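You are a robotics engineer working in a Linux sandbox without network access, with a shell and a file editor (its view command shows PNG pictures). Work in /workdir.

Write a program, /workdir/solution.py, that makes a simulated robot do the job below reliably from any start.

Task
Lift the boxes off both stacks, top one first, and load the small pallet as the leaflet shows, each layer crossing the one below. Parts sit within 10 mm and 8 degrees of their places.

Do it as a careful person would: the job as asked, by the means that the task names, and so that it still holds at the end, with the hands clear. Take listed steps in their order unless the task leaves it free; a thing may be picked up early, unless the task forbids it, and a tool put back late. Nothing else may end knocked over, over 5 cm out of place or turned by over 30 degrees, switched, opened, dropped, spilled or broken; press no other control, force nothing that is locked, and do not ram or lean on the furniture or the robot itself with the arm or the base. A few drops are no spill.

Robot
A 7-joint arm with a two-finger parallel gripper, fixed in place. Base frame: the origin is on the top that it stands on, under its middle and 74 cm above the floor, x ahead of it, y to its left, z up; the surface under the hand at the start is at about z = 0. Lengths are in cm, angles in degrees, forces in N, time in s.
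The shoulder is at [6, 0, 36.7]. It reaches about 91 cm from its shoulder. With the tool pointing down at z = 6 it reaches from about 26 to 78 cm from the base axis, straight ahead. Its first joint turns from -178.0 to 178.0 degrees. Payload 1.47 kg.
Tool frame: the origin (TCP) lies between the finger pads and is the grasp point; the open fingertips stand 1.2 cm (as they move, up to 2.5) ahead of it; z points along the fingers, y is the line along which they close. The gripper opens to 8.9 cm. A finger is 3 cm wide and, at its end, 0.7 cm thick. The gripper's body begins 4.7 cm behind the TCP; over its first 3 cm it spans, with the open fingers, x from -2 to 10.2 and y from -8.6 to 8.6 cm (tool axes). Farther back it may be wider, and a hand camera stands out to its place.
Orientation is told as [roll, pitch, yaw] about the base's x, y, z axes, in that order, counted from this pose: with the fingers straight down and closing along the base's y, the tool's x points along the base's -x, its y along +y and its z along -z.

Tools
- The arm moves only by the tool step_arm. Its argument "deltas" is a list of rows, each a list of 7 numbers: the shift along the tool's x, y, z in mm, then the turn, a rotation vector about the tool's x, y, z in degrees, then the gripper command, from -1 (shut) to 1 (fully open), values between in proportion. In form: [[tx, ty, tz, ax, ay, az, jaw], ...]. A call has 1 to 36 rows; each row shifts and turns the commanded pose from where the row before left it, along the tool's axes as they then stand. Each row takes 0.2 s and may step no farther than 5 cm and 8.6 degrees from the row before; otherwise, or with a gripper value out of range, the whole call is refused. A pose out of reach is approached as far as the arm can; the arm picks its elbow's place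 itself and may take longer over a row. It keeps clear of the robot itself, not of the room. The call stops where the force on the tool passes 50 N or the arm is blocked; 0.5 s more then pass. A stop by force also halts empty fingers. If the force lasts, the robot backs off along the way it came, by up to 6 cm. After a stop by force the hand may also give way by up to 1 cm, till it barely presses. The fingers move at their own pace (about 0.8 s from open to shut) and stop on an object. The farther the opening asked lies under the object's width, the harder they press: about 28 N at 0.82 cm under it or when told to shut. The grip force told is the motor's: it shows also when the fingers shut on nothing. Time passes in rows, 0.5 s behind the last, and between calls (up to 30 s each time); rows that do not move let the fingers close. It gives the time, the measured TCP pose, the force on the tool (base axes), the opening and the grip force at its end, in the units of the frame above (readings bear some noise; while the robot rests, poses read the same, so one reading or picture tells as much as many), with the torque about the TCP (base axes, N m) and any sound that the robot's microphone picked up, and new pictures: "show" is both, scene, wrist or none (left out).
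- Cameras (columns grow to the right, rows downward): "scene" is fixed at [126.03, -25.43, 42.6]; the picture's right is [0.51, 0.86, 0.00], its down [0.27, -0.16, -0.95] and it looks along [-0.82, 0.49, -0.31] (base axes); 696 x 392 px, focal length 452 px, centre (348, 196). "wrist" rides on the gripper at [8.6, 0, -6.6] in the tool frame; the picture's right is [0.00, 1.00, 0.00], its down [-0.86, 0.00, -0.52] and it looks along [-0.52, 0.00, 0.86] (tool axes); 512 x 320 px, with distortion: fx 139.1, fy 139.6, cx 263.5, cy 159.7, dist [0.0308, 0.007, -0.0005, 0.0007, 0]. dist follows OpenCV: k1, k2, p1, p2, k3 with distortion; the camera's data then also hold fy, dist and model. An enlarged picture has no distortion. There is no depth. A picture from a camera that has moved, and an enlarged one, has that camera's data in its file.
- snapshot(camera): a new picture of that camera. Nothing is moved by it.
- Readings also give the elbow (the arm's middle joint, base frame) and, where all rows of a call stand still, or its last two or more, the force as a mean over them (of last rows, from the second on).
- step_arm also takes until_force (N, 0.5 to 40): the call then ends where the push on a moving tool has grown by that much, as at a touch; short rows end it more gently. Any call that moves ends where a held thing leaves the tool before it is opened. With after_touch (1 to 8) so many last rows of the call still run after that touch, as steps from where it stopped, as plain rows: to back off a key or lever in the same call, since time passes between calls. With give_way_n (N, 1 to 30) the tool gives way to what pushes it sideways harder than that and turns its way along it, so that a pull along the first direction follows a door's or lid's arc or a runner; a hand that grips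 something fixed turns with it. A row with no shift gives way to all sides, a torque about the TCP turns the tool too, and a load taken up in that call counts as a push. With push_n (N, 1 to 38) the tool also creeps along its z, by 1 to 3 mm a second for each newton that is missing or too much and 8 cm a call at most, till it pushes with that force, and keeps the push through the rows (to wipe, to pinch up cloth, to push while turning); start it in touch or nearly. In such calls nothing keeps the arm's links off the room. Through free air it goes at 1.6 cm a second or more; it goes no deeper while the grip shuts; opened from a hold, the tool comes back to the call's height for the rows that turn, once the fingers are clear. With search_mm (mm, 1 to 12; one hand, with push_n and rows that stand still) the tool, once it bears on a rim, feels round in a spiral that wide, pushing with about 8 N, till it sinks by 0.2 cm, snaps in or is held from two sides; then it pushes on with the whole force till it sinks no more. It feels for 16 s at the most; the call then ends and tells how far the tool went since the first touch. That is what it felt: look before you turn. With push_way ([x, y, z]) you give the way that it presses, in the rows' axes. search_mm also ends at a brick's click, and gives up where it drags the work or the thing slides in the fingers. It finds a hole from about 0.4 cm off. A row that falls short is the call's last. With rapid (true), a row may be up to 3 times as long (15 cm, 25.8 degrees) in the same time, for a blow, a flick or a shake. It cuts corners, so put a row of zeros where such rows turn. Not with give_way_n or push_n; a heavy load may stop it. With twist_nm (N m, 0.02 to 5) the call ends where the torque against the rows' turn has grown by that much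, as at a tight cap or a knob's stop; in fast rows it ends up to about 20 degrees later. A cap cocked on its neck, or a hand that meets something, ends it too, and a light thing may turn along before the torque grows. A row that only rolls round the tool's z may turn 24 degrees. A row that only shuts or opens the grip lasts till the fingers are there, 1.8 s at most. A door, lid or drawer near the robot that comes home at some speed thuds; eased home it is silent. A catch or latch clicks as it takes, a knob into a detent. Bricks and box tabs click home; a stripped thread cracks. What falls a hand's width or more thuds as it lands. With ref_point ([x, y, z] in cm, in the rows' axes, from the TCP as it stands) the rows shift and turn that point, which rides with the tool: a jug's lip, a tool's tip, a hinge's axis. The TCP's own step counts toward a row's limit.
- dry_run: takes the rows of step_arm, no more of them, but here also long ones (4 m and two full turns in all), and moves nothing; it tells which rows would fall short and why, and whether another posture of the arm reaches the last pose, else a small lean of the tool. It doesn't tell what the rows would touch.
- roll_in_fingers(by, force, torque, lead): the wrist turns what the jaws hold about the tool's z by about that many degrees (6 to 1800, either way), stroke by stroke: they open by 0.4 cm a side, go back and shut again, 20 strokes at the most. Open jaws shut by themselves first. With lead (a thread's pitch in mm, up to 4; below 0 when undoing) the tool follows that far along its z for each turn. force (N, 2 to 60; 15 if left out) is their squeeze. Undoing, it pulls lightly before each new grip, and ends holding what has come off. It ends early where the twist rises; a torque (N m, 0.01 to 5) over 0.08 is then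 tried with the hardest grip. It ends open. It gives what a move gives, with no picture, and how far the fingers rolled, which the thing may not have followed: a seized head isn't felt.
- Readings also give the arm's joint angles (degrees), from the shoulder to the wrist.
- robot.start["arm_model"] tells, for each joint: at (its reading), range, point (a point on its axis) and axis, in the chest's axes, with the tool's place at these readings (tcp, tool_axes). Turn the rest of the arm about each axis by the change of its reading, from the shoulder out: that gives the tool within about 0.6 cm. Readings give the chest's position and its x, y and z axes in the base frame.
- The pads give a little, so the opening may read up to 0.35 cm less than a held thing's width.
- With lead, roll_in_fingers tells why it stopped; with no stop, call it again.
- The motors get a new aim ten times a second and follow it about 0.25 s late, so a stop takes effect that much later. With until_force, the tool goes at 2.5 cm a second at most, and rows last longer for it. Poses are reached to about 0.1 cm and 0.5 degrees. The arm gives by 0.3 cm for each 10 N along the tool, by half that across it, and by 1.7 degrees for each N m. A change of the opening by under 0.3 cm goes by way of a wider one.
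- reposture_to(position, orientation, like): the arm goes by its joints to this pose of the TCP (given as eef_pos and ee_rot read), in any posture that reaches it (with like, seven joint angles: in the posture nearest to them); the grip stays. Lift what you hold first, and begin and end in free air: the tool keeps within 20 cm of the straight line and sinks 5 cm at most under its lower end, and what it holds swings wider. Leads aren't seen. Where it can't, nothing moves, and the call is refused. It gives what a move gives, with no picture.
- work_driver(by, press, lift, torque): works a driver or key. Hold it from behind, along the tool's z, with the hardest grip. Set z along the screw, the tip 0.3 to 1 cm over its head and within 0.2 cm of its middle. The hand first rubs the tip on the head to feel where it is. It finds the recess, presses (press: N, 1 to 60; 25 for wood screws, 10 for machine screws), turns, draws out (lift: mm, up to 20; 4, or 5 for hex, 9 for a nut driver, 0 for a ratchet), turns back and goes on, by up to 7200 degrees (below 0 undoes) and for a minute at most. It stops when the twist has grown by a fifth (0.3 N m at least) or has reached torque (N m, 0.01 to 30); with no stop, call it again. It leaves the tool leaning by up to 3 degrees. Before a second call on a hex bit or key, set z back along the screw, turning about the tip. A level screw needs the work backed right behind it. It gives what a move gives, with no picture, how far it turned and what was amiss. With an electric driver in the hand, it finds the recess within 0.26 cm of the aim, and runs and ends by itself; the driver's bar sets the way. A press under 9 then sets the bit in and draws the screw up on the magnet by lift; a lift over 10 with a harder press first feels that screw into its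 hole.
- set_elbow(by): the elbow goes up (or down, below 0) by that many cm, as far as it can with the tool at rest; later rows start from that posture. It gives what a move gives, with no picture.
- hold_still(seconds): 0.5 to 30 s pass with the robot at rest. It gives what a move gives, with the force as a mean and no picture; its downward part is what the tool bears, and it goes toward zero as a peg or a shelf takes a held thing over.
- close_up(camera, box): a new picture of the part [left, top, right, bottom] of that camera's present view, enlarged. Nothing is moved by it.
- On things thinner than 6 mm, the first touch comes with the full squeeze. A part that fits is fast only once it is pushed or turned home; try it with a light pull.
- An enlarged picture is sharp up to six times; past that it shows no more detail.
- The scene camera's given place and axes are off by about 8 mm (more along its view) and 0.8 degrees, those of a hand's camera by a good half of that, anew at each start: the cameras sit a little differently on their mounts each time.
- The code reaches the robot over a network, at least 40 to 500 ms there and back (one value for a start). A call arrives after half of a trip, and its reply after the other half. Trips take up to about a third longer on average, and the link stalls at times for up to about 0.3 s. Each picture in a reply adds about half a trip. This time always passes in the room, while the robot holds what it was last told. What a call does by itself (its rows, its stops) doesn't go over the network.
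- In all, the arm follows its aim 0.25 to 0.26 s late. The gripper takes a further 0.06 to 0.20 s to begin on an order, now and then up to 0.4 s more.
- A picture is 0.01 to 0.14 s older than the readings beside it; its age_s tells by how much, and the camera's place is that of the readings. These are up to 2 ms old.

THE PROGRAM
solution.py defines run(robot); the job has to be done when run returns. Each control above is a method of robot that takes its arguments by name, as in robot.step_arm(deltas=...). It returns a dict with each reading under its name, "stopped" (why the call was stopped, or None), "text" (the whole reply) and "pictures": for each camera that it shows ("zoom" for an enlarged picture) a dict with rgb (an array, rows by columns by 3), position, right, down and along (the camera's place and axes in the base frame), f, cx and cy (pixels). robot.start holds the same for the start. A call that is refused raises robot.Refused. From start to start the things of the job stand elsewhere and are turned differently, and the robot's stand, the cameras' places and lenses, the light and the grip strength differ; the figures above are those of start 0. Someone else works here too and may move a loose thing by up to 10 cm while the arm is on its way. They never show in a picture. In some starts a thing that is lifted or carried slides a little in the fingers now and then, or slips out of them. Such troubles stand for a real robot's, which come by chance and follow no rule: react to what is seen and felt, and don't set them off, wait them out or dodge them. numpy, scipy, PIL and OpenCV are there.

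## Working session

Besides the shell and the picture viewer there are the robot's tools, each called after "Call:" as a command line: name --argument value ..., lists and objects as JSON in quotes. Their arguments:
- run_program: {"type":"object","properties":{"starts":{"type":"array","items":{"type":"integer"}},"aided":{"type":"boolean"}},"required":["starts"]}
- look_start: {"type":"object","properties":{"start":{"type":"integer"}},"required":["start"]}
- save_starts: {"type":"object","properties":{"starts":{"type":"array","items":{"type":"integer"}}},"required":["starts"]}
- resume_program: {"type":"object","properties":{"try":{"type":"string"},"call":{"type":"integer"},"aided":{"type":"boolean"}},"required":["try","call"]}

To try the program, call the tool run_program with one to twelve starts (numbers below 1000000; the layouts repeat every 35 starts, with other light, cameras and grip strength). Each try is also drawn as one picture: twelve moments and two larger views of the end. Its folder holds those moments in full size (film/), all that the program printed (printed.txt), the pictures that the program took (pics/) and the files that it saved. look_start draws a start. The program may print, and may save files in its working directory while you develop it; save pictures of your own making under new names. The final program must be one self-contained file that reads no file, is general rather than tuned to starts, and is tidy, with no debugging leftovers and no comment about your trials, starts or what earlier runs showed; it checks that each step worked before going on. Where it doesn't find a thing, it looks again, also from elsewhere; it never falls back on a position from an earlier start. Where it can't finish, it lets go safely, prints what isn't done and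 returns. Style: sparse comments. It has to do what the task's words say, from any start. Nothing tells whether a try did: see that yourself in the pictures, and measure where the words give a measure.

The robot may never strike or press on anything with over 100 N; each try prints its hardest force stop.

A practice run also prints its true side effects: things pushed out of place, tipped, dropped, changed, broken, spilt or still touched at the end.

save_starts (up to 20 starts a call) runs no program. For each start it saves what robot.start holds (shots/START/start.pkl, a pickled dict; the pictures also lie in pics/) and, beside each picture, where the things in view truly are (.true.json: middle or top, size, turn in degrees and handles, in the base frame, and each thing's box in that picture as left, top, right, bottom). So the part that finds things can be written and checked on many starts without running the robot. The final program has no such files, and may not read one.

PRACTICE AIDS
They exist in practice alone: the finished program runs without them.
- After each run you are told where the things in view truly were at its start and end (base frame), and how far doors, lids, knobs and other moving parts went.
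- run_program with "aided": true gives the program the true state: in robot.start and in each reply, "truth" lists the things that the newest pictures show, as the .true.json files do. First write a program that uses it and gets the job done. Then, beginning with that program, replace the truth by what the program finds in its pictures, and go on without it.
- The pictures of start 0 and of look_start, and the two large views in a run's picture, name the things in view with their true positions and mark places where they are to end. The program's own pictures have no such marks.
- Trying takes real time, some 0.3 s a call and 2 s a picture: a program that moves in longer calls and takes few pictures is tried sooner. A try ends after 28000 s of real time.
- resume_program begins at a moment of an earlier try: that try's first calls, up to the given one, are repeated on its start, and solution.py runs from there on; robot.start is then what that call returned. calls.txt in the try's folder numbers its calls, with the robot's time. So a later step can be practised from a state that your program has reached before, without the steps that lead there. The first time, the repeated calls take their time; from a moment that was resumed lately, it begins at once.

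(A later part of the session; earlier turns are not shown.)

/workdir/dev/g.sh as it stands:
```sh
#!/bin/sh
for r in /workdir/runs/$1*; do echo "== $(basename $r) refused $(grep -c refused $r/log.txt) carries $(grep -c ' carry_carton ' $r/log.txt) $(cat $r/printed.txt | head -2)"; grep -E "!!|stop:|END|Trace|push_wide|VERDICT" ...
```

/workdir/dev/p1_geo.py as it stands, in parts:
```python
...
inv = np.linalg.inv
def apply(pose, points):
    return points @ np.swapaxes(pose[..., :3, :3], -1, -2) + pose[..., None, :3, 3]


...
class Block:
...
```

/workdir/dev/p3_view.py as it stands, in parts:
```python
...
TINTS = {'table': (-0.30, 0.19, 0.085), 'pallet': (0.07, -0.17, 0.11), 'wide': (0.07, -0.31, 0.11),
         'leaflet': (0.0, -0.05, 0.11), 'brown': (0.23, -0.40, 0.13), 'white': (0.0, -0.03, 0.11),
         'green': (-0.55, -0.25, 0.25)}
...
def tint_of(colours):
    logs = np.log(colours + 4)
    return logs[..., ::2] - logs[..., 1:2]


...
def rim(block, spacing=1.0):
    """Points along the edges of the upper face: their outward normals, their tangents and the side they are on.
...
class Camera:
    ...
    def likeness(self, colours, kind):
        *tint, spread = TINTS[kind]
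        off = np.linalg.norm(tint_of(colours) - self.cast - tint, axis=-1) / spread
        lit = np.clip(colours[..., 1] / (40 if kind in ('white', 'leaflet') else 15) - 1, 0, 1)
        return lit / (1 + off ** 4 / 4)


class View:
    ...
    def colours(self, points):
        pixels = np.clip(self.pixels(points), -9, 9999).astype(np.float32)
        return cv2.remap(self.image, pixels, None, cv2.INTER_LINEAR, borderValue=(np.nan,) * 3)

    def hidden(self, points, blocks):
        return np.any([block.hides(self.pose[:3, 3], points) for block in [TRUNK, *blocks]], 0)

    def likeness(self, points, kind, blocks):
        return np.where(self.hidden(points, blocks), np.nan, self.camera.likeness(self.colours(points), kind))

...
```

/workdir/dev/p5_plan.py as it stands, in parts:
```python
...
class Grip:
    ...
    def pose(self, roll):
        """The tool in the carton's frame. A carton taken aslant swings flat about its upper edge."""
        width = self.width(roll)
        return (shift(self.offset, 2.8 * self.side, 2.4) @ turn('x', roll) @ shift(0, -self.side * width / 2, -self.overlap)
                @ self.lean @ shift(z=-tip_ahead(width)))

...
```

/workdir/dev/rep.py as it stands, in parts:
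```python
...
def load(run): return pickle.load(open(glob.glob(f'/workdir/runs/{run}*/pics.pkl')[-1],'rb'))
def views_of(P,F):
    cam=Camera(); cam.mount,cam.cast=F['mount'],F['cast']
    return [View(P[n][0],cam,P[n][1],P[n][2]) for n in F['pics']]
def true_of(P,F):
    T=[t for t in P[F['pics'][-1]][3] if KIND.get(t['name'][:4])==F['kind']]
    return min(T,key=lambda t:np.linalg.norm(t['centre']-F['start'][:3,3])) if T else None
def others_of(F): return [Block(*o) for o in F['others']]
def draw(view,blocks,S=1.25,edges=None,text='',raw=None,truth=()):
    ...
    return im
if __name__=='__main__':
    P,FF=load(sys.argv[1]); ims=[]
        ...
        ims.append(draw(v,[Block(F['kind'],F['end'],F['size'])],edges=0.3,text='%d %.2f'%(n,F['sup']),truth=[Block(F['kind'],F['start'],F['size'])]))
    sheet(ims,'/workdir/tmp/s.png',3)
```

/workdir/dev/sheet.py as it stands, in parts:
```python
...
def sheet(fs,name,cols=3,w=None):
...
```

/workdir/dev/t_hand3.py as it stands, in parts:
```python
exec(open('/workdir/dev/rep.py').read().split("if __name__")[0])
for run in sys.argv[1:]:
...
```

Call:
run_program --starts '[151,162,168,169,140,142,143,144]' --aided true

```text
start 151: the program ran to its end; ended at 305 s after 177 calls; force stops 0; side effects: none; picture: runs/020_start151/film.png
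truly, at the start (base frame, cm): wide flat box middle [27.8, -6.3, 16.9], turned -63.0 degrees; brown gearbox box middle [25.8, -2.1, 12.0], turned 26.0 degrees; brown gearbox box middle [29.9, -10.5, 12.0], turned 25.0 degrees; brown gearbox box middle [51.0, -44.7, 12.0], turned 17.0 degrees; brown gearbox box middle [69.7, -53.7, 12.0], turned -152.0 degrees; white coupling box middle [25.9, -1.9, 7.2], turned 27.0 degrees; white coupling box middle [30.1, -10.4, 7.2], turned 26.0 degrees; white coupling box middle [51.2, -44.5, 7.2], turned 17.0 degrees; white coupling box middle [69.8, -53.6, 7.2], turned -153.0 degrees; green filter box middle [29.8, -10.7, 2.4], turned 25.0 degrees; green filter box middle [51.3, -44.6, 2.4], turned 17.0 degrees; green filter box middle [70.1, -53.5, 2.4], turned -151.0 degrees; small pallet middle [38.2, -28.3, 1.6], turned -45.0 degrees; pallet load leaflet middle [74.7, -13.7, 13.3], turned -35.0 degrees
truly, at the end (base frame, cm): wide flat box middle [38.3, -28.3, 5.6], turned -45.0 degrees; brown gearbox box middle [40.9, -21.3, 10.5], turned -45.0 degrees; brown gearbox box middle [31.4, -25.7, 10.5], turned 45.0 degrees; brown gearbox box middle [35.7, -35.2, 10.5], turned -45.0 degrees; brown gearbox box middle [45.4, -30.8, 10.5], turned -135.0 degrees; white coupling box middle [25.9, -1.9, 7.2], turned 26.0 degrees; white coupling box middle [30.1, -10.4, 7.2], turned 26.0 degrees; white coupling box middle [51.2, -44.5, 7.2], turned 17.0 degrees; white coupling box middle [36.0, -21.3, 15.3], turned -134.0 degrees; green filter box middle [25.7, -2.0, 2.4], turned 26.0 degrees; green filter box middle [29.8, -10.7, 2.4], turned 25.0 degrees; green filter box middle [51.3, -44.6, 2.4], turned 17.0 degrees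; green filter box middle [70.1, -53.5, 2.4], turned -151.0 degrees; small pallet middle [38.1, -28.4, 1.6], turned -45.0 degrees
Stopped: the arm has no way to get at a box. Not done: loading the white, green boxes.

start 162: the program ran to its end; ended at 420 s after 287 calls; force stops 0; side effects: none; picture: runs/020_start162/film.png
truly, at the start (base frame, cm): wide flat box middle [27.1, 19.7, 16.9], turned -35.0 degrees; brown gearbox box middle [30.9, 17.0, 12.0], turned 54.0 degrees; brown gearbox box middle [72.0, 9.5, 12.0], turned -107.0 degrees; brown gearbox box middle [86.1, 15.8, 12.0], turned -96.0 degrees; white coupling box middle [31.1, 17.2, 7.2], turned 55.0 degrees; white coupling box middle [72.0, 9.2, 7.2], turned -107.0 degrees; white coupling box middle [86.0, 15.9, 7.2], turned -97.0 degrees; green filter box middle [31.0, 16.8, 2.4], turned 53.0 degrees; green filter box middle [72.0, 9.2, 2.4], turned -107.0 degrees; green filter box middle [86.1, 16.1, 2.4], turned -95.0 degrees; small pallet middle [52.0, 12.0, 1.6], turned 0.0 degrees
truly, at the end (base frame, cm): wide flat box middle [52.1, 12.3, 5.6], turned -90.0 degrees; brown gearbox box middle [54.9, 5.2, 10.4], turned 0.0 degrees; brown gearbox box middle [49.0, 18.7, 10.4], turned 0.0 degrees; brown gearbox box middle [45.4, 9.0, 10.4], turned -90.0 degrees; brown gearbox box middle [59.0, 15.0, 10.4], turned -90.0 degrees; white coupling box middle [55.1, 18.7, 15.2], turned 1.0 degrees; white coupling box middle [49.0, 5.2, 15.2], turned 0.0 degrees; white coupling box middle [58.9, 9.1, 15.2], turned -90.0 degrees; white coupling box middle [45.4, 14.9, 15.2], turned -90.0 degrees; green filter box middle [54.8, 5.2, 20.0], turned 0.0 degrees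; green filter box middle [49.2, 18.7, 20.0], turned 0.0 degrees; green filter box middle [45.3, 9.0, 20.0], turned -90.0 degrees; green filter box middle [58.8, 15.5, 20.0], turned -89.0 degrees; small pallet middle [52.0, 11.8, 1.6], turned 0.0 degrees

start 168: the program ran to its end; ended at 560 s after 330 calls; force stops 0; side effects: none; picture: runs/020_start168/film.png
truly, at the start (base frame, cm): wide flat box middle [30.4, -7.5, 16.9], turned -11.0 degrees; brown gearbox box middle [25.9, -6.5, 12.0], turned 78.0 degrees; brown gearbox box middle [35.0, -8.5, 12.0], turned 77.0 degrees; brown gearbox box middle [74.1, -22.2, 12.0], turned 85.0 degrees; brown gearbox box middle [87.6, -6.7, 12.0], turned 94.0 degrees; white coupling box middle [25.8, -6.3, 7.2], turned 78.0 degrees; white coupling box middle [35.1, -8.3, 7.2], turned 78.0 degrees; white coupling box middle [74.0, -22.0, 7.2], turned 85.0 degrees; white coupling box middle [87.7, -6.8, 7.2], turned 94.0 degrees; green filter box middle [25.8, -6.5, 2.4], turned 77.0 degrees; green filter box middle [35.1, -8.7, 2.4], turned 77.0 degrees; green filter box middle [74.0, -21.9, 2.4], turned 86.0 degrees; green filter box middle [87.6, -7.1, 2.4], turned 95.0 degrees
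truly, at the end (base frame, cm): wide flat box middle [57.1, -12.6, 5.6], turned -1.0 degrees; brown gearbox box middle [54.1, -6.2, 10.4], turned -180.0 degrees; brown gearbox box middle [60.1, -19.7, 10.4], turned 0.0 degrees; brown gearbox box middle [50.2, -16.1, 10.4], turned 90.0 degrees; brown gearbox box middle [63.8, -9.8, 10.4], turned 90.0 degrees; white coupling box middle [60.0, -6.1, 15.2], turned 0.0 degrees; white coupling box middle [54.1, -19.8, 15.2], turned 0.0 degrees; white coupling box middle [63.7, -15.8, 15.2], turned 90.0 degrees; white coupling box middle [50.2, -9.9, 15.2], turned 90.0 degrees; green filter box middle [60.0, -19.8, 20.0], turned 0.0 degrees; green filter box middle [53.9, -6.2, 20.0], turned 0.0 degrees; green filter box middle [50.1, -16.0, 20.0], turned 90.0 degrees; green filter box middle [63.8, -9.8, 20.0], turned 91.0 degrees; small pallet middle [57.0, -13.1, 1.6], turned 0.0 degrees

start 169: the program ran to its end; ended at 567 s after 336 calls; force stops 0; side effects: none; picture: runs/020_start169/film.png
truly, at the start (base frame, cm): wide flat box middle [25.0, 22.7, 16.9], turned -2.0 degrees; brown gearbox box middle [20.3, 23.0, 12.0], turned 87.0 degrees; brown gearbox box middle [29.7, 22.5, 12.0], turned 86.0 degrees; brown gearbox box middle [72.5, 14.0, 12.0], turned -9.0 degrees; brown gearbox box middle [87.2, 14.0, 12.0], turned 100.0 degrees; white coupling box middle [20.3, 23.2, 7.2], turned 87.0 degrees; white coupling box middle [29.7, 22.7, 7.2], turned 87.0 degrees; white coupling box middle [72.8, 14.1, 7.2], turned -10.0 degrees; white coupling box middle [87.3, 13.8, 7.2], turned 100.0 degrees; green filter box middle [20.3, 23.0, 2.4], turned 86.0 degrees; green filter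 box middle [29.8, 22.3, 2.4], turned 86.0 degrees; green filter box middle [72.8, 14.1, 2.4], turned -9.0 degrees; green filter box middle [87.3, 13.6, 2.4], turned 101.0 degrees; small pallet middle [52.0, 12.0, 1.6], turned 0.0 degrees
truly, at the end (base frame, cm): wide flat box middle [52.1, 11.9, 5.6], turned 0.0 degrees; brown gearbox box middle [58.9, 15.1, 10.4], turned 90.0 degrees; brown gearbox box middle [55.2, 5.3, 10.4], turned 0.0 degrees; brown gearbox box middle [49.0, 18.8, 10.4], turned 0.0 degrees; brown gearbox box middle [45.3, 9.0, 10.4], turned 90.0 degrees; white coupling box middle [45.4, 15.1, 15.2], turned -90.0 degrees; white coupling box middle [49.1, 5.3, 15.2], turned 0.0 degrees; white coupling box middle [55.1, 18.8, 15.2], turned -1.0 degrees; white coupling box middle [58.8, 9.1, 15.2], turned 90.0 degrees; green filter box middle [49.2, 18.8, 20.0], turned 0.0 degrees; green filter box middle [58.8, 15.2, 20.0], turned 90.0 degrees; green filter box middle [54.9, 5.3, 20.0], turned 0.0 degrees; green filter box middle [44.9, 9.2, 20.0], turned 89.0 degrees; small pallet middle [52.0, 11.8, 1.6], turned 0.0 degrees

start 140: the program ran to its end; ended at 519 s after 354 calls; force stops 0; side effects: none; picture: runs/020_start140/film.png
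truly, at the start (base frame, cm): wide flat box middle [27.3, 15.8, 16.9], turned 35.0 degrees; brown gearbox box middle [23.4, 13.3, 12.0], turned 124.0 degrees; brown gearbox box middle [31.2, 18.4, 12.0], turned 123.0 degrees; brown gearbox box middle [68.8, 12.8, 12.0], turned -101.0 degrees; brown gearbox box middle [82.6, 10.6, 12.0], turned -98.0 degrees; white coupling box middle [23.2, 13.3, 7.2], turned 124.0 degrees; white coupling box middle [31.1, 18.6, 7.2], turned 124.0 degrees; white coupling box middle [68.9, 12.5, 7.2], turned -101.0 degrees; white coupling box middle [82.6, 10.8, 7.2], turned -99.0 degrees; green filter box middle [23.3, 13.2, 2.4], turned 123.0 degrees; green filter box middle [31.4, 18.4, 2.4], turned 123.0 degrees; green filter box middle [68.8, 12.5, 2.4], turned -100.0 degrees; green filter box middle [82.7, 11.0, 2.4], turned -97.0 degrees; small pallet middle [52.0, 12.0, 1.6], turned 0.0 degrees; pallet load leaflet middle [70.0, 49.2, 13.3], turned -10.0 degrees
truly, at the end (base frame, cm): wide flat box middle [51.9, 12.0, 5.6], turned 0.0 degrees; brown gearbox box middle [23.4, 13.3, 12.0], turned 124.0 degrees; brown gearbox box middle [54.5, 5.3, 10.5], turned 0.0 degrees; brown gearbox box middle [44.9, 9.2, 10.5], turned -92.0 degrees; brown gearbox box middle [59.0, 14.8, 10.5], turned -90.0 degrees; white coupling box middle [23.2, 13.3, 7.2], turned 124.0 degrees; white coupling box middle [31.1, 18.6, 7.2], turned 124.0 degrees; white coupling box middle [68.9, 12.5, 7.2], turned -101.0 degrees; white coupling box middle [82.6, 10.7, 7.2], turned -99.0 degrees; green filter box middle [23.3, 13.2, 2.4], turned 123.0 degrees; green filter box middle [31.4, 18.4, 2.4], turned 123.0 degrees; green filter box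 middle [68.8, 12.5, 2.4], turned -100.0 degrees; green filter box middle [82.7, 11.0, 2.4], turned -97.0 degrees; small pallet middle [52.0, 11.9, 1.6], turned 0.0 degrees
Stopped: the brown boxes do not sit at their places. Not done: loading the brown, white, green boxes.

start 142: the program ran to its end; ended at 731 s after 497 calls; force stops 0; side effects: none; picture: runs/020_start142/film.png
truly, at the start (base frame, cm): wide flat box middle [74.8, -15.8, 16.9], turned 178.0 degrees; brown gearbox box middle [79.5, -16.1, 12.0], turned -93.0 degrees; brown gearbox box middle [70.1, -15.6, 12.0], turned -94.0 degrees; brown gearbox box middle [32.0, -17.9, 12.0], turned 83.0 degrees; brown gearbox box middle [28.9, 0.4, 12.0], turned -7.0 degrees; white coupling box middle [79.5, -16.3, 7.2], turned -93.0 degrees; white coupling box middle [70.1, -15.8, 7.2], turned -93.0 degrees; white coupling box middle [31.9, -17.6, 7.2], turned 83.0 degrees; white coupling box middle [28.7, 0.3, 7.2], turned -7.0 degrees; green filter box middle [79.5, -16.1, 2.4], turned -94.0 degrees; green filter box middle [70.0, -15.4, 2.4], turned -95.0 degrees; green filter box middle [31.9, -17.6, 2.4], turned 83.0 degrees; green filter box middle [28.5, 0.4, 2.4], turned -6.0 degrees
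truly, at the end (base frame, cm): wide flat box middle [47.7, -11.9, 5.6], turned -180.0 degrees; brown gearbox box middle [54.8, -8.7, 10.4], turned -90.0 degrees; brown gearbox box middle [51.2, -18.8, 10.4], turned 180.0 degrees; brown gearbox box middle [41.4, -14.8, 10.4], turned 90.0 degrees; brown gearbox box middle [44.9, -5.2, 10.4], turned 0.0 degrees; white coupling box middle [41.4, -8.7, 15.2], turned -90.0 degrees; white coupling box middle [45.0, -18.7, 15.2], turned -180.0 degrees; white coupling box middle [54.9, -14.8, 15.2], turned 90.0 degrees; white coupling box middle [51.2, -5.2, 15.2], turned 180.0 degrees; green filter box middle [54.9, -8.7, 20.0], turned -90.0 degrees; green filter box middle [70.0, -15.4, 2.4], turned -95.0 degrees; green filter box middle [32.0, -17.6, 2.4], turned 83.0 degrees; green filter box middle [28.5, 0.4, 2.4], turned -6.0 degrees
Stopped: the green boxes do not sit at their places. Not done: loading the green boxes.

start 143: the program ran to its end; ended at 539 s after 308 calls; force stops 0; side effects: none; picture: runs/020_start143/film.png
truly, at the start (base frame, cm): wide flat box middle [5.7, -30.8, 16.9], turned 17.0 degrees; brown gearbox box middle [1.2, -32.0, 12.0], turned 106.0 degrees; brown gearbox box middle [10.1, -29.5, 12.0], turned 105.0 degrees; brown gearbox box middle [52.1, -29.4, 12.0], turned -35.0 degrees; brown gearbox box middle [68.0, -23.6, 12.0], turned 97.0 degrees; white coupling box middle [1.0, -31.9, 7.2], turned 106.0 degrees; white coupling box middle [10.1, -29.3, 7.2], turned 106.0 degrees; white coupling box middle [52.4, -29.5, 7.2], turned -35.0 degrees; white coupling box middle [68.1, -23.7, 7.2], turned 96.0 degrees; green filter box middle [1.1,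 -32.0, 2.4], turned 105.0 degrees; green filter box middle [10.4, -29.6, 2.4], turned 105.0 degrees; green filter box middle [52.3, -29.5, 2.4], turned -35.0 degrees; green filter box middle [68.0, -24.0, 2.4], turned 98.0 degrees
truly, at the end (base frame, cm): wide flat box middle [32.1, -27.7, 5.6], turned 90.0 degrees; brown gearbox box middle [38.8, -25.0, 10.4], turned 90.0 degrees; brown gearbox box middle [29.1, -21.2, 10.4], turned -180.0 degrees; brown gearbox box middle [25.4, -31.3, 10.4], turned -90.0 degrees; brown gearbox box middle [35.2, -34.8, 10.4], turned 0.0 degrees; white coupling box middle [25.3, -25.0, 15.2], turned 90.0 degrees; white coupling box middle [29.1, -34.7, 15.2], turned -180.0 degrees; white coupling box middle [35.2, -21.2, 15.2], turned 0.0 degrees; white coupling box middle [38.9, -31.0, 15.2], turned 90.0 degrees; green filter box middle [28.8, -21.2, 20.0], turned -180.0 degrees; green filter box middle [35.2, -34.7, 20.0], turned 180.0 degrees; green filter box middle [25.4, -31.0, 20.0], turned -90.0 degrees; green filter box middle [38.9, -25.0, 20.0], turned 90.0 degrees; small pallet middle [32.0, -28.1, 1.6], turned 0.0 degrees

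start 144: the program ran to its end; ended at 524 s after 334 calls; force stops 0; side effects: none; picture: runs/020_start144/film.png
truly, at the start (base frame, cm): wide flat box middle [27.9, -23.1, 16.9], turned 67.0 degrees; brown gearbox box middle [25.9, -27.3, 12.0], turned 156.0 degrees; brown gearbox box middle [29.8, -18.8, 12.0], turned 155.0 degrees; brown gearbox box middle [54.7, 23.6, 12.0], turned -178.0 degrees; brown gearbox box middle [68.2, 33.7, 12.0], turned 116.0 degrees; white coupling box middle [25.7, -27.3, 7.2], turned 156.0 degrees; white coupling box middle [29.6, -18.7, 7.2], turned 156.0 degrees; white coupling box middle [54.5, 23.4, 7.2], turned -178.0 degrees; white coupling box middle [68.3, 33.6, 7.2], turned 115.0 degrees; green filter box middle [25.9, -27.4, 2.4], turned 155.0 degrees; green filter box middle [30.0, -18.7, 2.4], turned 155.0 degrees; green filter box middle [54.4, 23.5, 2.4], turned -178.0 degrees; green filter box middle [68.3, 33.4, 2.4], turned 117.0 degrees; small pallet middle [42.4, 2.8, 1.6], turned 45.0 degrees
truly, at the end (base frame, cm): wide flat box middle [42.2, 3.0, 5.6], turned 135.0 degrees; brown gearbox box middle [49.4, 0.2, 10.4], turned -135.0 degrees; brown gearbox box middle [35.5, 5.5, 10.4], turned -135.0 degrees; brown gearbox box middle [39.9, -4.0, 10.4], turned 135.0 degrees; brown gearbox box middle [45.1, 9.8, 10.4], turned 135.0 degrees; white coupling box middle [49.3, 5.5, 15.2], turned 135.0 degrees; white coupling box middle [39.8, 9.9, 15.2], turned -135.0 degrees; white coupling box middle [45.0, -4.0, 15.2], turned 45.0 degrees; green filter box middle [49.5, 0.4, 20.0], turned -135.0 degrees; green filter box middle [35.5, 5.6, 20.0], turned -135.0 degrees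; green filter box middle [39.9, -4.1, 20.0], turned 135.0 degrees; green filter box middle [45.1, 9.7, 20.0], turned 135.0 degrees; small pallet middle [42.5, 2.8, 1.6], turned 45.0 degrees
```

```bash
cd /workdir; dev/g.sh 020 190 7
```

```text
== 020_start140 refused 0 carries 20 Stopped: the brown boxes do not sit at their places. Not done: loading the brown, white, green boxes.
185       stop: stopped in row 5: the force on the tool changed by as much as was aske [53.0, 4.87, 15.96] goal [53.06  4.85 13.17] F [0.2, -0.3, -3.2] o 5.62 
258 !! TROUBLE the carton is not where it was | raise Trouble('the carton is not where it was') [21.99, 19.18, 21.14] o 8.88 F [0.0, 0.2, -0.5] 
275 !! TROUBLE the carton is not where it was | raise Trouble('the carton is not where it was') [22.06, 19.2, 21.21] o 8.88 F [-0.8, 0.1, 0.0] 
292 !! TROUBLE the carton is not where it was | raise Trouble('the carton is not where it was') [22.06, 19.16, 21.19] o 8.88 F [0.7, -0.8, 0.5] 
310 !! TROUBLE the carton is not where it was | raise Trouble('the carton is not where it was') [22.05, 19.17, 21.2] o 8.88 F [-0.1, -0.4, 0.5] 
327 !! TROUBLE the carton is not where it was | raise Trouble('the carton is not where it was') [22.02, 19.14, 21.19] o 8.88 F [0.2, 0.6, -1.0] 
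344 !! TROUBLE the carton is not where it was | raise Trouble('the carton is not where it was') [22.06, 19.13, 21.14] o 8.88 F [-0.5, 0.7, 0.0] 
== 020_start142 refused 0 carries 28 Stopped: the green boxes do not sit at their places. Not done: loading the green boxes.
371 !! TROUBLE the carton is not where it was | raise Trouble('the carton is not where it was') [31.28, -25.08, 11.85] o 8.03 F [1.3, -0.3, -0.9] 
391 !! TROUBLE the carton is not where it was | raise Trouble('the carton is not where it was') [31.24, -24.66, 11.9] o 8.03 F [0.6, -0.9, 0.2] 
410 !! TROUBLE the carton is not where it was | raise Trouble('the carton is not where it was') [31.15, -24.86, 11.83] o 8.02 F [0.3, 0.0, 0.4] 
429 !! TROUBLE the carton is not where it was | raise Trouble('the carton is not where it was') [31.23, -24.73, 11.85] o 8.0 F [-0.5, -0.6, 0.2] 
449 !! TROUBLE the carton is not where it was | raise Trouble('the carton is not where it was') [31.34, -24.81, 11.91] o 8.0 F [-0.5, -0.7, 0.4] 
467 !! TROUBLE the carton is not where it was | raise Trouble('the carton is not where it was') [31.13, -24.73, 11.9] o 7.98 F [0.4, -0.6, 0.5] 
485 !! TROUBLE the carton is not where it was | raise Trouble('the carton is not where it was') [31.23, -24.68, 11.82] o 8.0 F [-0.1, 0.6, 0.4] 
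== 020_start143 refused 12 carries 12 
537 VERDICT pallet [0.06 0.18] w 0.41/0 | b 0.28/0 0.28/0 0.29/0 0.25/0 | w 0.39/0 0.19/0 0.04/0 0.28/0 | g 0.39/0 0.04/0 0.28/0 0.33/0
537 END cpu 31 pics 76 []
== 020_start144 refused 0 carries 15 
426 !! TROUBLE the carton is not where it was | raise Trouble('the carton is not where it was') [33.11, -18.4, 12.29] o 8.06 F [1.1, 0.9, -0.5] 
524 VERDICT pallet [-0.1   0.13] w 0.36/0 | b 0.26/0 0.05/0 0.15/0 0.25/0 | w 0.36/0 0.27/0 0.13/0 0.10/0 | g 0.31/0 0.15/0 0.33/0 0.15/0
524 END cpu 44 pics 90 []
== 020_start151 refused 0 carries 5 Stopped: the arm has no way to get at a box. Not done: loading the white, green boxes.
89 push_wide 
107 push_wide 
295 !! TROUBLE the arm has no way to get at a box | raise Trouble('the arm has no way to get at a box') [31.78, -21.09, 25.46] o 8.0 F [0.1, 0.4, 0.6] 
304 VERDICT pallet [0.16 0.14] w 0.22/0 | b 0.39/0 0.10/0 0.22/0 0.59/0 | w 9.92/89 0.62/1 10.77/89 14.63/1 | g 32.91/70 32.61/20 35.87/62 32.49/28
304 END cpu 27 pics 48 ['white', 'green']
== 020_start162 refused 0 carries 12 
420 VERDICT pallet [0.08 0.13] w 0.51/0 | b 0.29/0 0.13/0 0.04/0 0.47/0 | w 0.33/1 0.18/0 0.08/0 0.36/0 | g 0.30/0 0.15/0 0.13/0 0.79/1
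420 END cpu 29 pics 76 []
== 020_start168 refused 0 carries 13 
170 !! TROUBLE the carton did not get to its place | raise Trouble('the carton did not get to its place') [50.22, -13.39, 19.75] o 7.95 F [-0.2, 1.1, -0.9] 
559 VERDICT pallet [-0.06  0.16] w 0.51/1 | b 0.28/0 0.19/0 0.18/0 0.41/0 | w 0.38/0 0.33/0 0.08/0 0.24/0 | g 0.33/0 0.28/0 0.11/0 0.41/1
559 END cpu 31 pics 84 []
== 020_start169 refused 1 carries 14 
367       stop: stopped in row 6: the force on the tool changed by as much as was aske [72.86, 14.1, 6.29] goal [72.78 14.04  3.76] F [-1.2, -1.0, 2.6] o 7.94 
367 !! TROUBLE a move ended short (stopped in row 6: the force on the tool changed by as much as was asked; the commanded pose now lies on the row's line, as far along as the tool got) | arm
456       stop: stopped in row 6: the force on the tool changed by as much as was aske [54.5, 4.76, 25.1] goal [54.42  4.88 22.66] F [0.0, 0.1, -1.1] o 5.61 
566 VERDICT pallet [0.06 0.24] w 0.14/0 | b 0.38/0 0.15/0 0.30/0 0.47/0 | w 0.41/1 0.38/0 0.13/0 0.29/0 | g 0.40/0 0.58/1 0.13/0 0.51/0
566 END cpu 41 pics 88 []
```

```bash
cd /workdir; f(){ grep -B$2 -m1 "!!" runs/020_start$1/log.txt | cut -c1-175; echo; }; f 140 3; f 142 3; f 144 3; f 168 6; grep -B4 -A3 "stop:" runs/020_start169/log.txt | cut -c1-175; echo; grep -B4 -A3 -m1 "stop:" runs/020_start140/log.txt | cut -c1-175; echo; grep -E "wide" runs/020_start151/log.txt | cut -c1-160 | tail -9;  tail -8 runs/020_start151/log.txt | cut -c1-160
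```

```text
254     confirm<carry_carton brown pic [42] sup 1.00 moved [-0.61  0.01  0.  ] [ 0.  0. -0.] | err 0.04 [ 0.02 -0.03 -0.  ] yaw -0.2 tilt 0/0
257 carry_carton brown [23.44 13.23 12.  ] o3 R14 p15 -> [49.05 18.76] q [ 55 -18   3 154  -9  62 -64]
258     confirm<carry_carton brown pic [43] sup 0.57 moved [-0.17 -0.02  0.  ] [ 0.  0. -0.] | err 0.25 [ 0.15 -0.2   0.  ] yaw -0.1 tilt 0/0
258 !! TROUBLE the carton is not where it was | raise Trouble('the carton is not where it was') [21.99, 19.18, 21.14] o 8.88 F [0.0, 0.2, -0.5] 

365     confirm<carry_carton green pic [61] sup 0.89 moved [ 0.09 -0.17  0.  ] [ 0.  0. -0.] | err 0.19 [ 0.13 -0.11  0.1 ] yaw 0.0 tilt 0/0
370 carry_carton green [ 32.1  -17.87   2.4 ] o-4.5 R0 p-15 -> [ 41.36 -15.  ] q [-47  -9  -4 137  11  63  40]
371     confirm<carry_carton green pic [62] sup 0.53 moved [0.45 0.1  0.  ] [ 0.  0. -0.] | err 0.20 [0.05 0.19 0.  ] yaw 0.1 tilt 0/0
371 !! TROUBLE the carton is not where it was | raise Trouble('the carton is not where it was') [31.28, -25.08, 11.85] o 8.03 F [1.3, -0.3, -0.9] 

421     confirm<carry_carton green pic [70] sup 0.64 moved [-1.12 -1.79  0.  ] [ 0.  0. -2.] | err 4.10 [-4.07  0.49  0.  ] yaw 0.4 tilt 0/0
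424 carry_carton green [ 31.53 -17.61   2.4 ] o-1.8 R0 p-0 -> [35.47  5.55] q [ -7 -26 -27 150 -14  54   4]
426     confirm<carry_carton green pic [71] sup 0.17 moved [ 1.59 -0.57  0.  ] [0. 0. 6.] | err 7.79 [-7.64  1.52  0.  ] yaw 6.1 tilt 0/0
426 !! TROUBLE the carton is not where it was | raise Trouble('the carton is not where it was') [33.11, -18.4, 12.29] o 8.06 F [1.1, 0.9, -0.5] 

145     confirm<carry_carton brown pic [26] sup 0.67 moved [-0.05  0.02  0.  ] [ 0.  0. -0.] | err 0.14 [-0.13 -0.06  0.  ] yaw 0.5 tilt 0/0
156     face<feel_carton brown pic [27] sup 0.48 moved [ 0.21 -0.    0.1 ] [-0. -0. -0.] | err 0.27 [0.06 0.21 0.17] yaw 0.5 tilt 0/0
156     face<feel_carton brown pic [27] sup 0.48 moved [0.18 0.   0.09] [ 0. -0.  0.] | err 0.25 [0.06 0.18 0.17] yaw 0.5 tilt 0/0
159     face<feel_carton brown pic [28] sup 0.46 moved [0.13 0.   0.13] [-0. -0.  0.] | err 0.29 [-0.05  0.23  0.17] yaw -0.1 tilt 0/0
159     face<feel_carton brown pic [28] sup 0.46 moved [0.11 0.   0.14] [-0.  0.  0.] | err 0.28 [-0.05  0.22  0.17] yaw -0.1 tilt 0/0
170     confirm<carry_carton brown pic [29] sup 0.57 moved [-0.08  0.09  0.  ] [ 0.  0. -0.] | err 0.12 [-0.1  -0.06 -0.  ] yaw -0.4 tilt 0/0
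170 !! TROUBLE the carton did not get to its place | raise Trouble('the carton did not get to its place') [50.22, -13.39, 19.75] o 7.95 F [-0.2, 1.1, -0.9] 

357     confirm<inspect white pic [56, 57] sup 1.00 moved [-0.04  0.05  0.  ] [0. 0. 0.] | err 0.11 [ 0.03 -0.03  0.1 ] yaw 0.3 tilt 0/0
357 load_layer 
361 carry_carton green [72.54 14.04  2.4 ] o0 R0 p-0 -> [49.01 18.79] q [11 50  1 62 -1 68 22]
363     confirm<carry_carton green pic [58] sup 0.97 moved [-0.23 -0.04  0.  ] [0. 0. 0.] | err 0.07 [-0.02 -0.06  0.  ] yaw 0.2 tilt 0/0
367       stop: stopped in row 6: the force on the tool changed by as much as was aske [72.86, 14.1, 6.29] goal [72.78 14.04  3.76] F [-1.2, -1.0, 2.6] o 7.94 
367 !! TROUBLE a move ended short (stopped in row 6: the force on the tool changed by as much as was asked; the commanded pose now lies on the row's line, as far along as the 
367 let_go 
372 recover 
--
434 carry_carton green [74.58 19.88  2.4 ] o0 R0 p15 -> [55.11  5.28] q [23 37 -5 79 -6 51 33]
436     confirm<carry_carton green pic [69] sup 0.97 moved [0.04 0.05 0.  ] [ 0.  0. -0.] | err 0.05 [0.03 0.04 0.  ] yaw -0.2 tilt 0/0
449     face<feel_carton green pic [70] sup 0.83 moved [-0.16 -0.    0.13] [0. 0. 0.] | err 0.20 [ 0.2  -0.04  0.04] yaw -0.2 tilt 0/0
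452     face<feel_carton green pic [71] sup 0.81 moved [-0.59 -0.   -0.31] [-0.  9. -0.] | err 0.72 [ 0.59 -0.03 -0.42] yaw 0.1 tilt 9/0
456       stop: stopped in row 6: the force on the tool changed by as much as was aske [54.5, 4.76, 25.1] goal [54.42  4.88 22.66] F [0.0, 0.1, -1.1] o 5.61 
459     face<feel_carton green pic [72] sup 0.84 moved [-0.02 -0.   -0.4 ] [0. 1. 0.] | err 1.06 [ 0.59  0.07 -0.88] yaw -0.3 tilt 0/11
472     confirm<carry_carton green pic [73] sup 0.96 moved [0.74 0.01 0.  ] [ 0.  0. -0.] | err 0.20 [ 0.17 -0.02  0.1 ] yaw -0.4 tilt 0/0
474 carry_carton green [54.37  5.28 20.1 ] o0 R0 p-0 -> [55.11  5.28] q [ 13   5  -7 116   1  60   6]

164 carry_carton brown [31.22 18.36 12.  ] o-1.8 R0 p-0 -> [55.13  5.26] q [ 33 -21   0 157   0  44 -90]
165     confirm<carry_carton brown pic [30] sup 0.95 moved [-0.1  -0.07  0.  ] [0. 0. 0.] | err 0.15 [ 0.13 -0.08  0.  ] yaw -0.0 tilt 0/0
176     face<feel_carton brown pic [31] sup 0.85 moved [ 0.23 -0.    0.25] [-0. -1.  0.] | err 0.27 [ 0.01 -0.01  0.27] yaw -0.0 tilt 1/0
181     face<feel_carton brown pic [32] sup 0.92 moved [ 0.66  0.   -0.22] [ 0. -7.  0.] | err 0.50 [ 0.45 -0.01 -0.21] yaw 0.0 tilt 7/0
185       stop: stopped in row 5: the force on the tool changed by as much as was aske [53.0, 4.87, 15.96] goal [53.06  4.85 13.17] F [0.2, -0.3, -3.2] o 5.62 
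188     face<feel_carton brown pic [33] sup 0.92 moved [ 0.03 -0.   -0.58] [ 0.  2. -0.] | err 0.74 [ 0.44  0.03 -0.6 ] yaw 0.1 tilt 2/13
201     confirm<carry_carton brown pic [34] sup 1.00 moved [-0.77 -0.07  0.  ] [0. 0. 0.] | err 0.06 [ 0.06 -0.01 -0.  ] yaw 0.3 tilt 0/0
203 carry_carton brown [54.36  5.19 10.5 ] o-1.8 R0 p-0 -> [55.13  5.26] q [  6  10   0 127   0  43   6]

51    wide plan depth 2.6 tilt 24 skew 38 heading -90 [-84.  22.  -6. 130.  28. 116. 101.]
54     face<carry_wide wide pic [12] sup 0.93 moved [-0.14  0.    0.07] [ 0. -1.  0.] | err 0.08 [-0.02 -0.08  0.  ] yaw 0.8 tilt 0/0
63     face<feel_wide wide pic [13] sup 0.86 moved [ 0.16 -0.   -0.77] [ 0. -5. -0.] | err 0.96 [0.28 0.92 0.02] yaw 5.4 tilt 0/0
67     face<feel_wide wide pic [14] sup 0.81 moved [ 0.3  -0.    0.14] [-0.  6. -0.] | err 0.72 [ 0.2   0.64 -0.24] yaw -1.3 tilt 24/24
89     confirm<check wide pic [15, 16] sup 0.92 moved [-0.31 -0.5   0.  ] [ 0.  0. -0.] | err 0.10 [ 0.09 -0.03 -0.  ] yaw -0.1 tilt 0/0
89 push_wide 
107     confirm<check wide pic [17, 18] sup 0.93 moved [ 0.26 -0.04  0.  ] [0. 0. 0.] | err 0.08 [ 0.01 -0.08 -0.  ] yaw 0.2 tilt 0/0
107 push_wide 
131     confirm<check wide pic [19, 20] sup 0.92 moved [0.05 0.48 0.  ] [ 0.  0. -0.] | err 0.01 [ 0.01 -0.   -0.  ] yaw 0.2 tilt 0/0
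269     confirm<carry_carton white pic [44] sup 0.98 moved [-0.2   0.13  0.  ] [ 0.  0. -1.] | err 0.27 [-0.25 -0.1   0.  ] yaw -0.7 tilt 0/0
280     face<feel_carton white pic [45] sup 0.78 moved [ 0.11  0.   -0.04] [0. 0. 0.] | err 0.17 [-0.15  0.05  0.07] yaw -1.7 tilt 12/14
284     face<feel_carton white pic [46] sup 0.84 moved [ 0.08  0.   -0.05] [ 0. -0.  0.] | err 0.21 [-0.11 -0.1   0.15] yaw -1.2 tilt 0/2
295     confirm<carry_carton white pic [47] sup 0.90 moved [-0.04 -0.19  0.  ] [0. 0. 1.] | err 0.33 [-0.26 -0.2  -0.  ] yaw -0.0 tilt 0/0
295 !! TROUBLE the arm has no way to get at a box | raise Trouble('the arm has no way to get at a box') [31.78, -21.09, 25.46] o 8.0 F [0.1, 0.4, 0.6] 
295 let_go 
304 VERDICT pallet [0.16 0.14] w 0.22/0 | b 0.39/0 0.10/0 0.22/0 0.59/0 | w 9.92/89 0.62/1 10.77/89 14.63/1 | g 32.91/70 32.61/20 35.87/62 32.49/28
304 END cpu 27 pics 48 ['white', 'green'] mount [ 0.03  0.38 -0.82] [ 0.33  0.01 -0.25] cast [0.   0.01] [('leaflet', array([ 73.65, -15.09,  13.3 ]), array([42
```

```bash
cd /workdir/dev; cat > rep2.py <<'E'
exec(open('/workdir/dev/rep.py').read().split("if __name__")[0])
ims=[]
for a in sys.argv[1:]:
    run,ns=a.split(':'); P,FF=load(run if '_' in run else '0*_start'+run) if 0 else pickle.load(open(sorted(glob.glob(f'/workdir/runs/*{run}/pics.pkl'))[-1],'rb'))
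    for n in map(int,ns.split(',')):
        Fs=[F for F in FF if n in F['pics']]
        if not Fs:
            ims.append(cv2.resize(np.ascontiguousarray(P[n][0]['rgb'][...,::-1]),None,fx=1.25,fy=1.25)); continue
        F=Fs[0]; v=views_of(P,F)[F['pics'].index(n)]; es=0
        if F['who'].startswith('face'):
            b=apply(inv(F['start']),v.pose[None,:3,3])[0,0]; es=np.sign(b)*(abs(b)>F['size'][0]/2+1.5)
        ims.append(draw(v,[Block(F['kind'],F['end'],F['size'],es)],edges=0.3,text='%s %d %.2f'%(run,n,F['sup']),truth=[Block(F['kind'],F['start'],F['size'],es)]))
sheet(ims,'/workdir/tmp/s.png',3)
E
OMP_NUM_THREADS=1 python3 rep2.py 140:43,32,31 142:62 144:70,71 168:26,27 169:71
```

```text
(no output)
```

View /workdir/tmp/s.png

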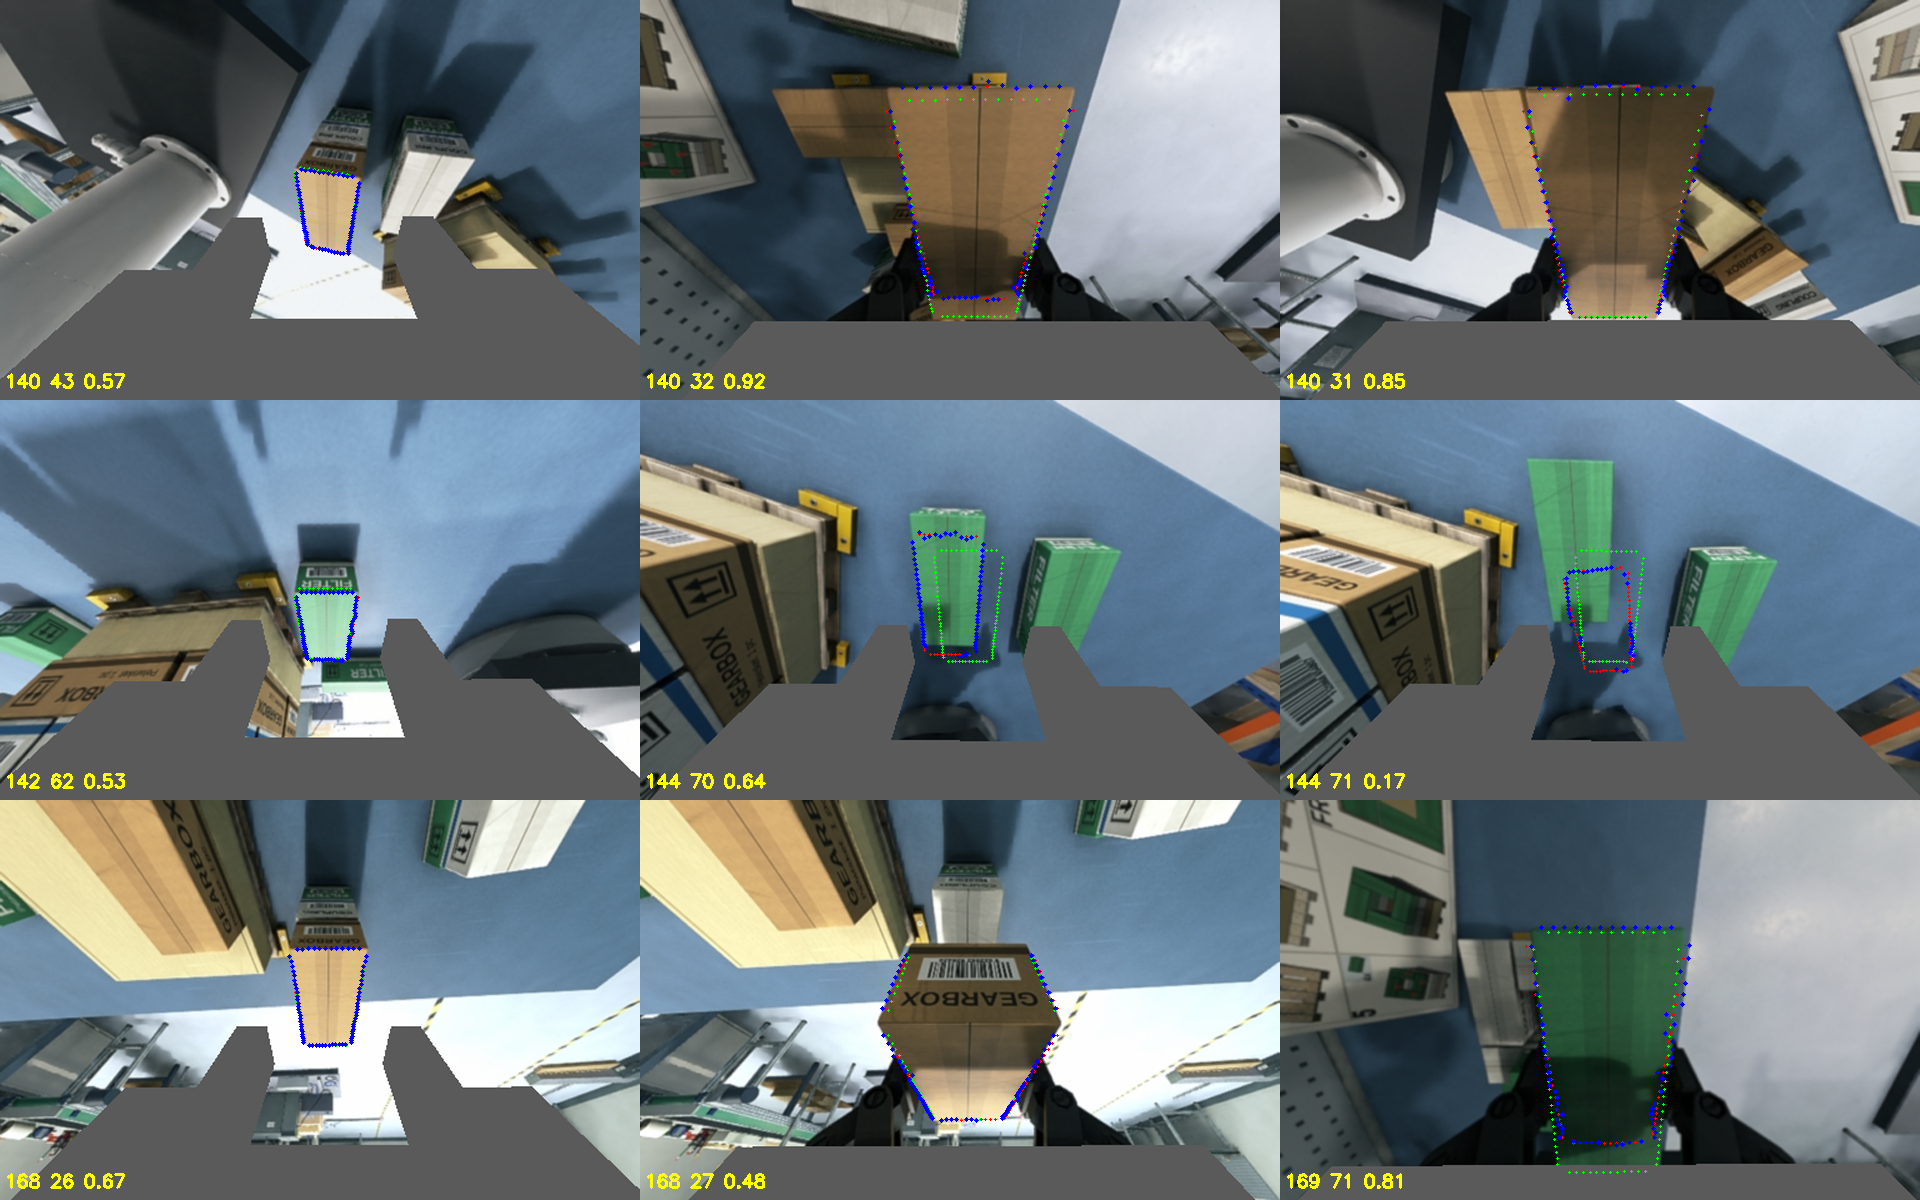

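```bash
cd /workdir/dev; cat > t_tint.py <<'E'
exec(open('/workdir/dev/rep.py').read().split("if __name__")[0])
D={}
for path in sorted(glob.glob('/workdir/runs/0[12][09]_*/pics.pkl')):
    P,FF=pickle.load(open(path,'rb'))
    for F in FF:
        if not F['who'].startswith(('confirm','find_pallet')): continue
        t=true_of(P,F)
        if t is None or np.linalg.norm(t['centre']-F['end'][:3,3])>0.5: continue
        b=Block(F['kind'],F['end']); p,n,*_=rim(b); pts=apply(b.pose,p-0.5*n)
        for v in views_of(P,F):
            c=v.colours(pts[None])[0]; ok=np.isfinite(c).all(1)&~v.hidden(pts,others_of(F))
            D.setdefault(F['kind'],[]).append(np.c_[c[ok].max(1),tint_of(c[ok])-v.camera.cast,v.camera.likeness(c[ok],F['kind'])])
for k,d in D.items():
    d=np.vstack(d); print(k,TINTS[k])
    for lo,hi in zip((0,40,70,110,150,180,200,220,235,245),(40,70,110,150,180,200,220,235,245,256)):
        e=d[(d[:,0]>=lo)&(d[:,0]<hi)]
        if len(e)>20: print('  %3d n%5d'%(lo,len(e)),'r',np.percentile(e[:,1],(5,50,95)),'b',np.percentile(e[:,2],(5,50,95)),'like %.2f'%e[:,3].mean())
E
OMP_NUM_THREADS=1 python3 t_tint.py
```

```text
pallet (0.07, -0.17, 0.11)
   70 n  258 r [0.06 0.08 0.1 ] b [-0.2  -0.15 -0.13] like 0.98
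  110 n 1154 r [0.06 0.09 0.12] b [-0.2  -0.15 -0.12] like 0.99
  150 n 1996 r [0.07 0.09 0.12] b [-0.2  -0.16 -0.12] like 0.99
  180 n  900 r [0.06 0.08 0.12] b [-0.19 -0.15 -0.11] like 0.99
  200 n  659 r [0.06 0.08 0.1 ] b [-0.19 -0.14 -0.11] like 0.99
  220 n  116 r [0.05 0.07 0.08] b [-0.19 -0.15 -0.11] like 0.99
  235 n   71 r [0.03 0.05 0.07] b [-0.18 -0.12 -0.09] like 0.97
  245 n   96 r [0.01 0.04 0.06] b [-0.16 -0.11 -0.08] like 0.95
wide (0.07, -0.31, 0.11)
  110 n  302 r [0.08 0.12 0.14] b [-0.33 -0.3  -0.26] like 0.98
  150 n 1444 r [0.07 0.1  0.13] b [-0.32 -0.29 -0.25] like 0.99
  180 n  875 r [0.05 0.08 0.12] b [-0.31 -0.28 -0.23] like 0.98
  200 n  801 r [0.04 0.06 0.08] b [-0.29 -0.26 -0.22] like 0.96
  220 n  392 r [0.04 0.05 0.07] b [-0.26 -0.23 -0.21] like 0.93
  235 n   25 r [0.04 0.05 0.06] b [-0.23 -0.22 -0.22] like 0.90
brown (0.23, -0.4, 0.13)
   70 n  348 r [0.16 0.2  0.25] b [-0.42 -0.39 -0.35] like 0.99
  110 n 7244 r [0.22 0.25 0.27] b [-0.41 -0.38 -0.31] like 0.99
  150 n 4482 r [0.2  0.23 0.27] b [-0.41 -0.38 -0.31] like 0.99
  180 n 1746 r [0.18 0.21 0.24] b [-0.42 -0.39 -0.31] like 0.99
  200 n  872 r [0.14 0.18 0.22] b [-0.42 -0.38 -0.23] like 0.93
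  220 n  551 r [0.11 0.17 0.19] b [-0.41 -0.32 -0.17] like 0.79
  235 n  193 r [0.11 0.16 0.19] b [-0.38 -0.3  -0.17] like 0.72
  245 n   33 r [0.1  0.16 0.19] b [-0.35 -0.29 -0.17] like 0.73
white (0.0, -0.03, 0.11)
   70 n   56 r [-0.05 -0.02  0.02] b [-0.08 -0.07 -0.06] like 0.99
  110 n  222 r [-0.03 -0.01  0.04] b [-0.08 -0.07 -0.05] like 0.99
  150 n  721 r [-0.01  0.03  0.06] b [-0.09 -0.07 -0.05] like 0.98
  180 n 1164 r [-0.    0.03  0.05] b [-0.08 -0.06 -0.05] like 0.99
  200 n 1228 r [-0.    0.01  0.05] b [-0.08 -0.06 -0.04] like 0.99
  220 n  868 r [0.   0.01 0.05] b [-0.08 -0.05 -0.04] like 0.99
  235 n  559 r [-0.01  0.01  0.05] b [-0.08 -0.04 -0.02] like 0.99
  245 n  462 r [-0.01  0.01  0.05] b [-0.07 -0.04  0.01] like 1.00
green (-0.55, -0.25, 0.25)
   40 n   85 r [-0.8  -0.75 -0.65] b [-0.41 -0.38 -0.23] like 0.83
   70 n 3363 r [-0.71 -0.61 -0.53] b [-0.4  -0.37 -0.31] like 0.96
  110 n 3519 r [-0.67 -0.58 -0.43] b [-0.41 -0.36 -0.28] like 0.97
  150 n  763 r [-0.67 -0.61 -0.44] b [-0.42 -0.39 -0.31] like 0.96
  180 n  205 r [-0.63 -0.56 -0.26] b [-0.42 -0.38 -0.22] like 0.91
  200 n  362 r [-0.56 -0.27 -0.16] b [-0.37 -0.24 -0.18] like 0.69
  220 n  316 r [-0.3  -0.22 -0.16] b [-0.26 -0.22 -0.17] like 0.57
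  235 n   84 r [-0.3  -0.2  -0.15] b [-0.26 -0.21 -0.17] like 0.52
  245 n   63 r [-0.44 -0.24 -0.15] b [-0.31 -0.2  -0.11] like 0.65
```

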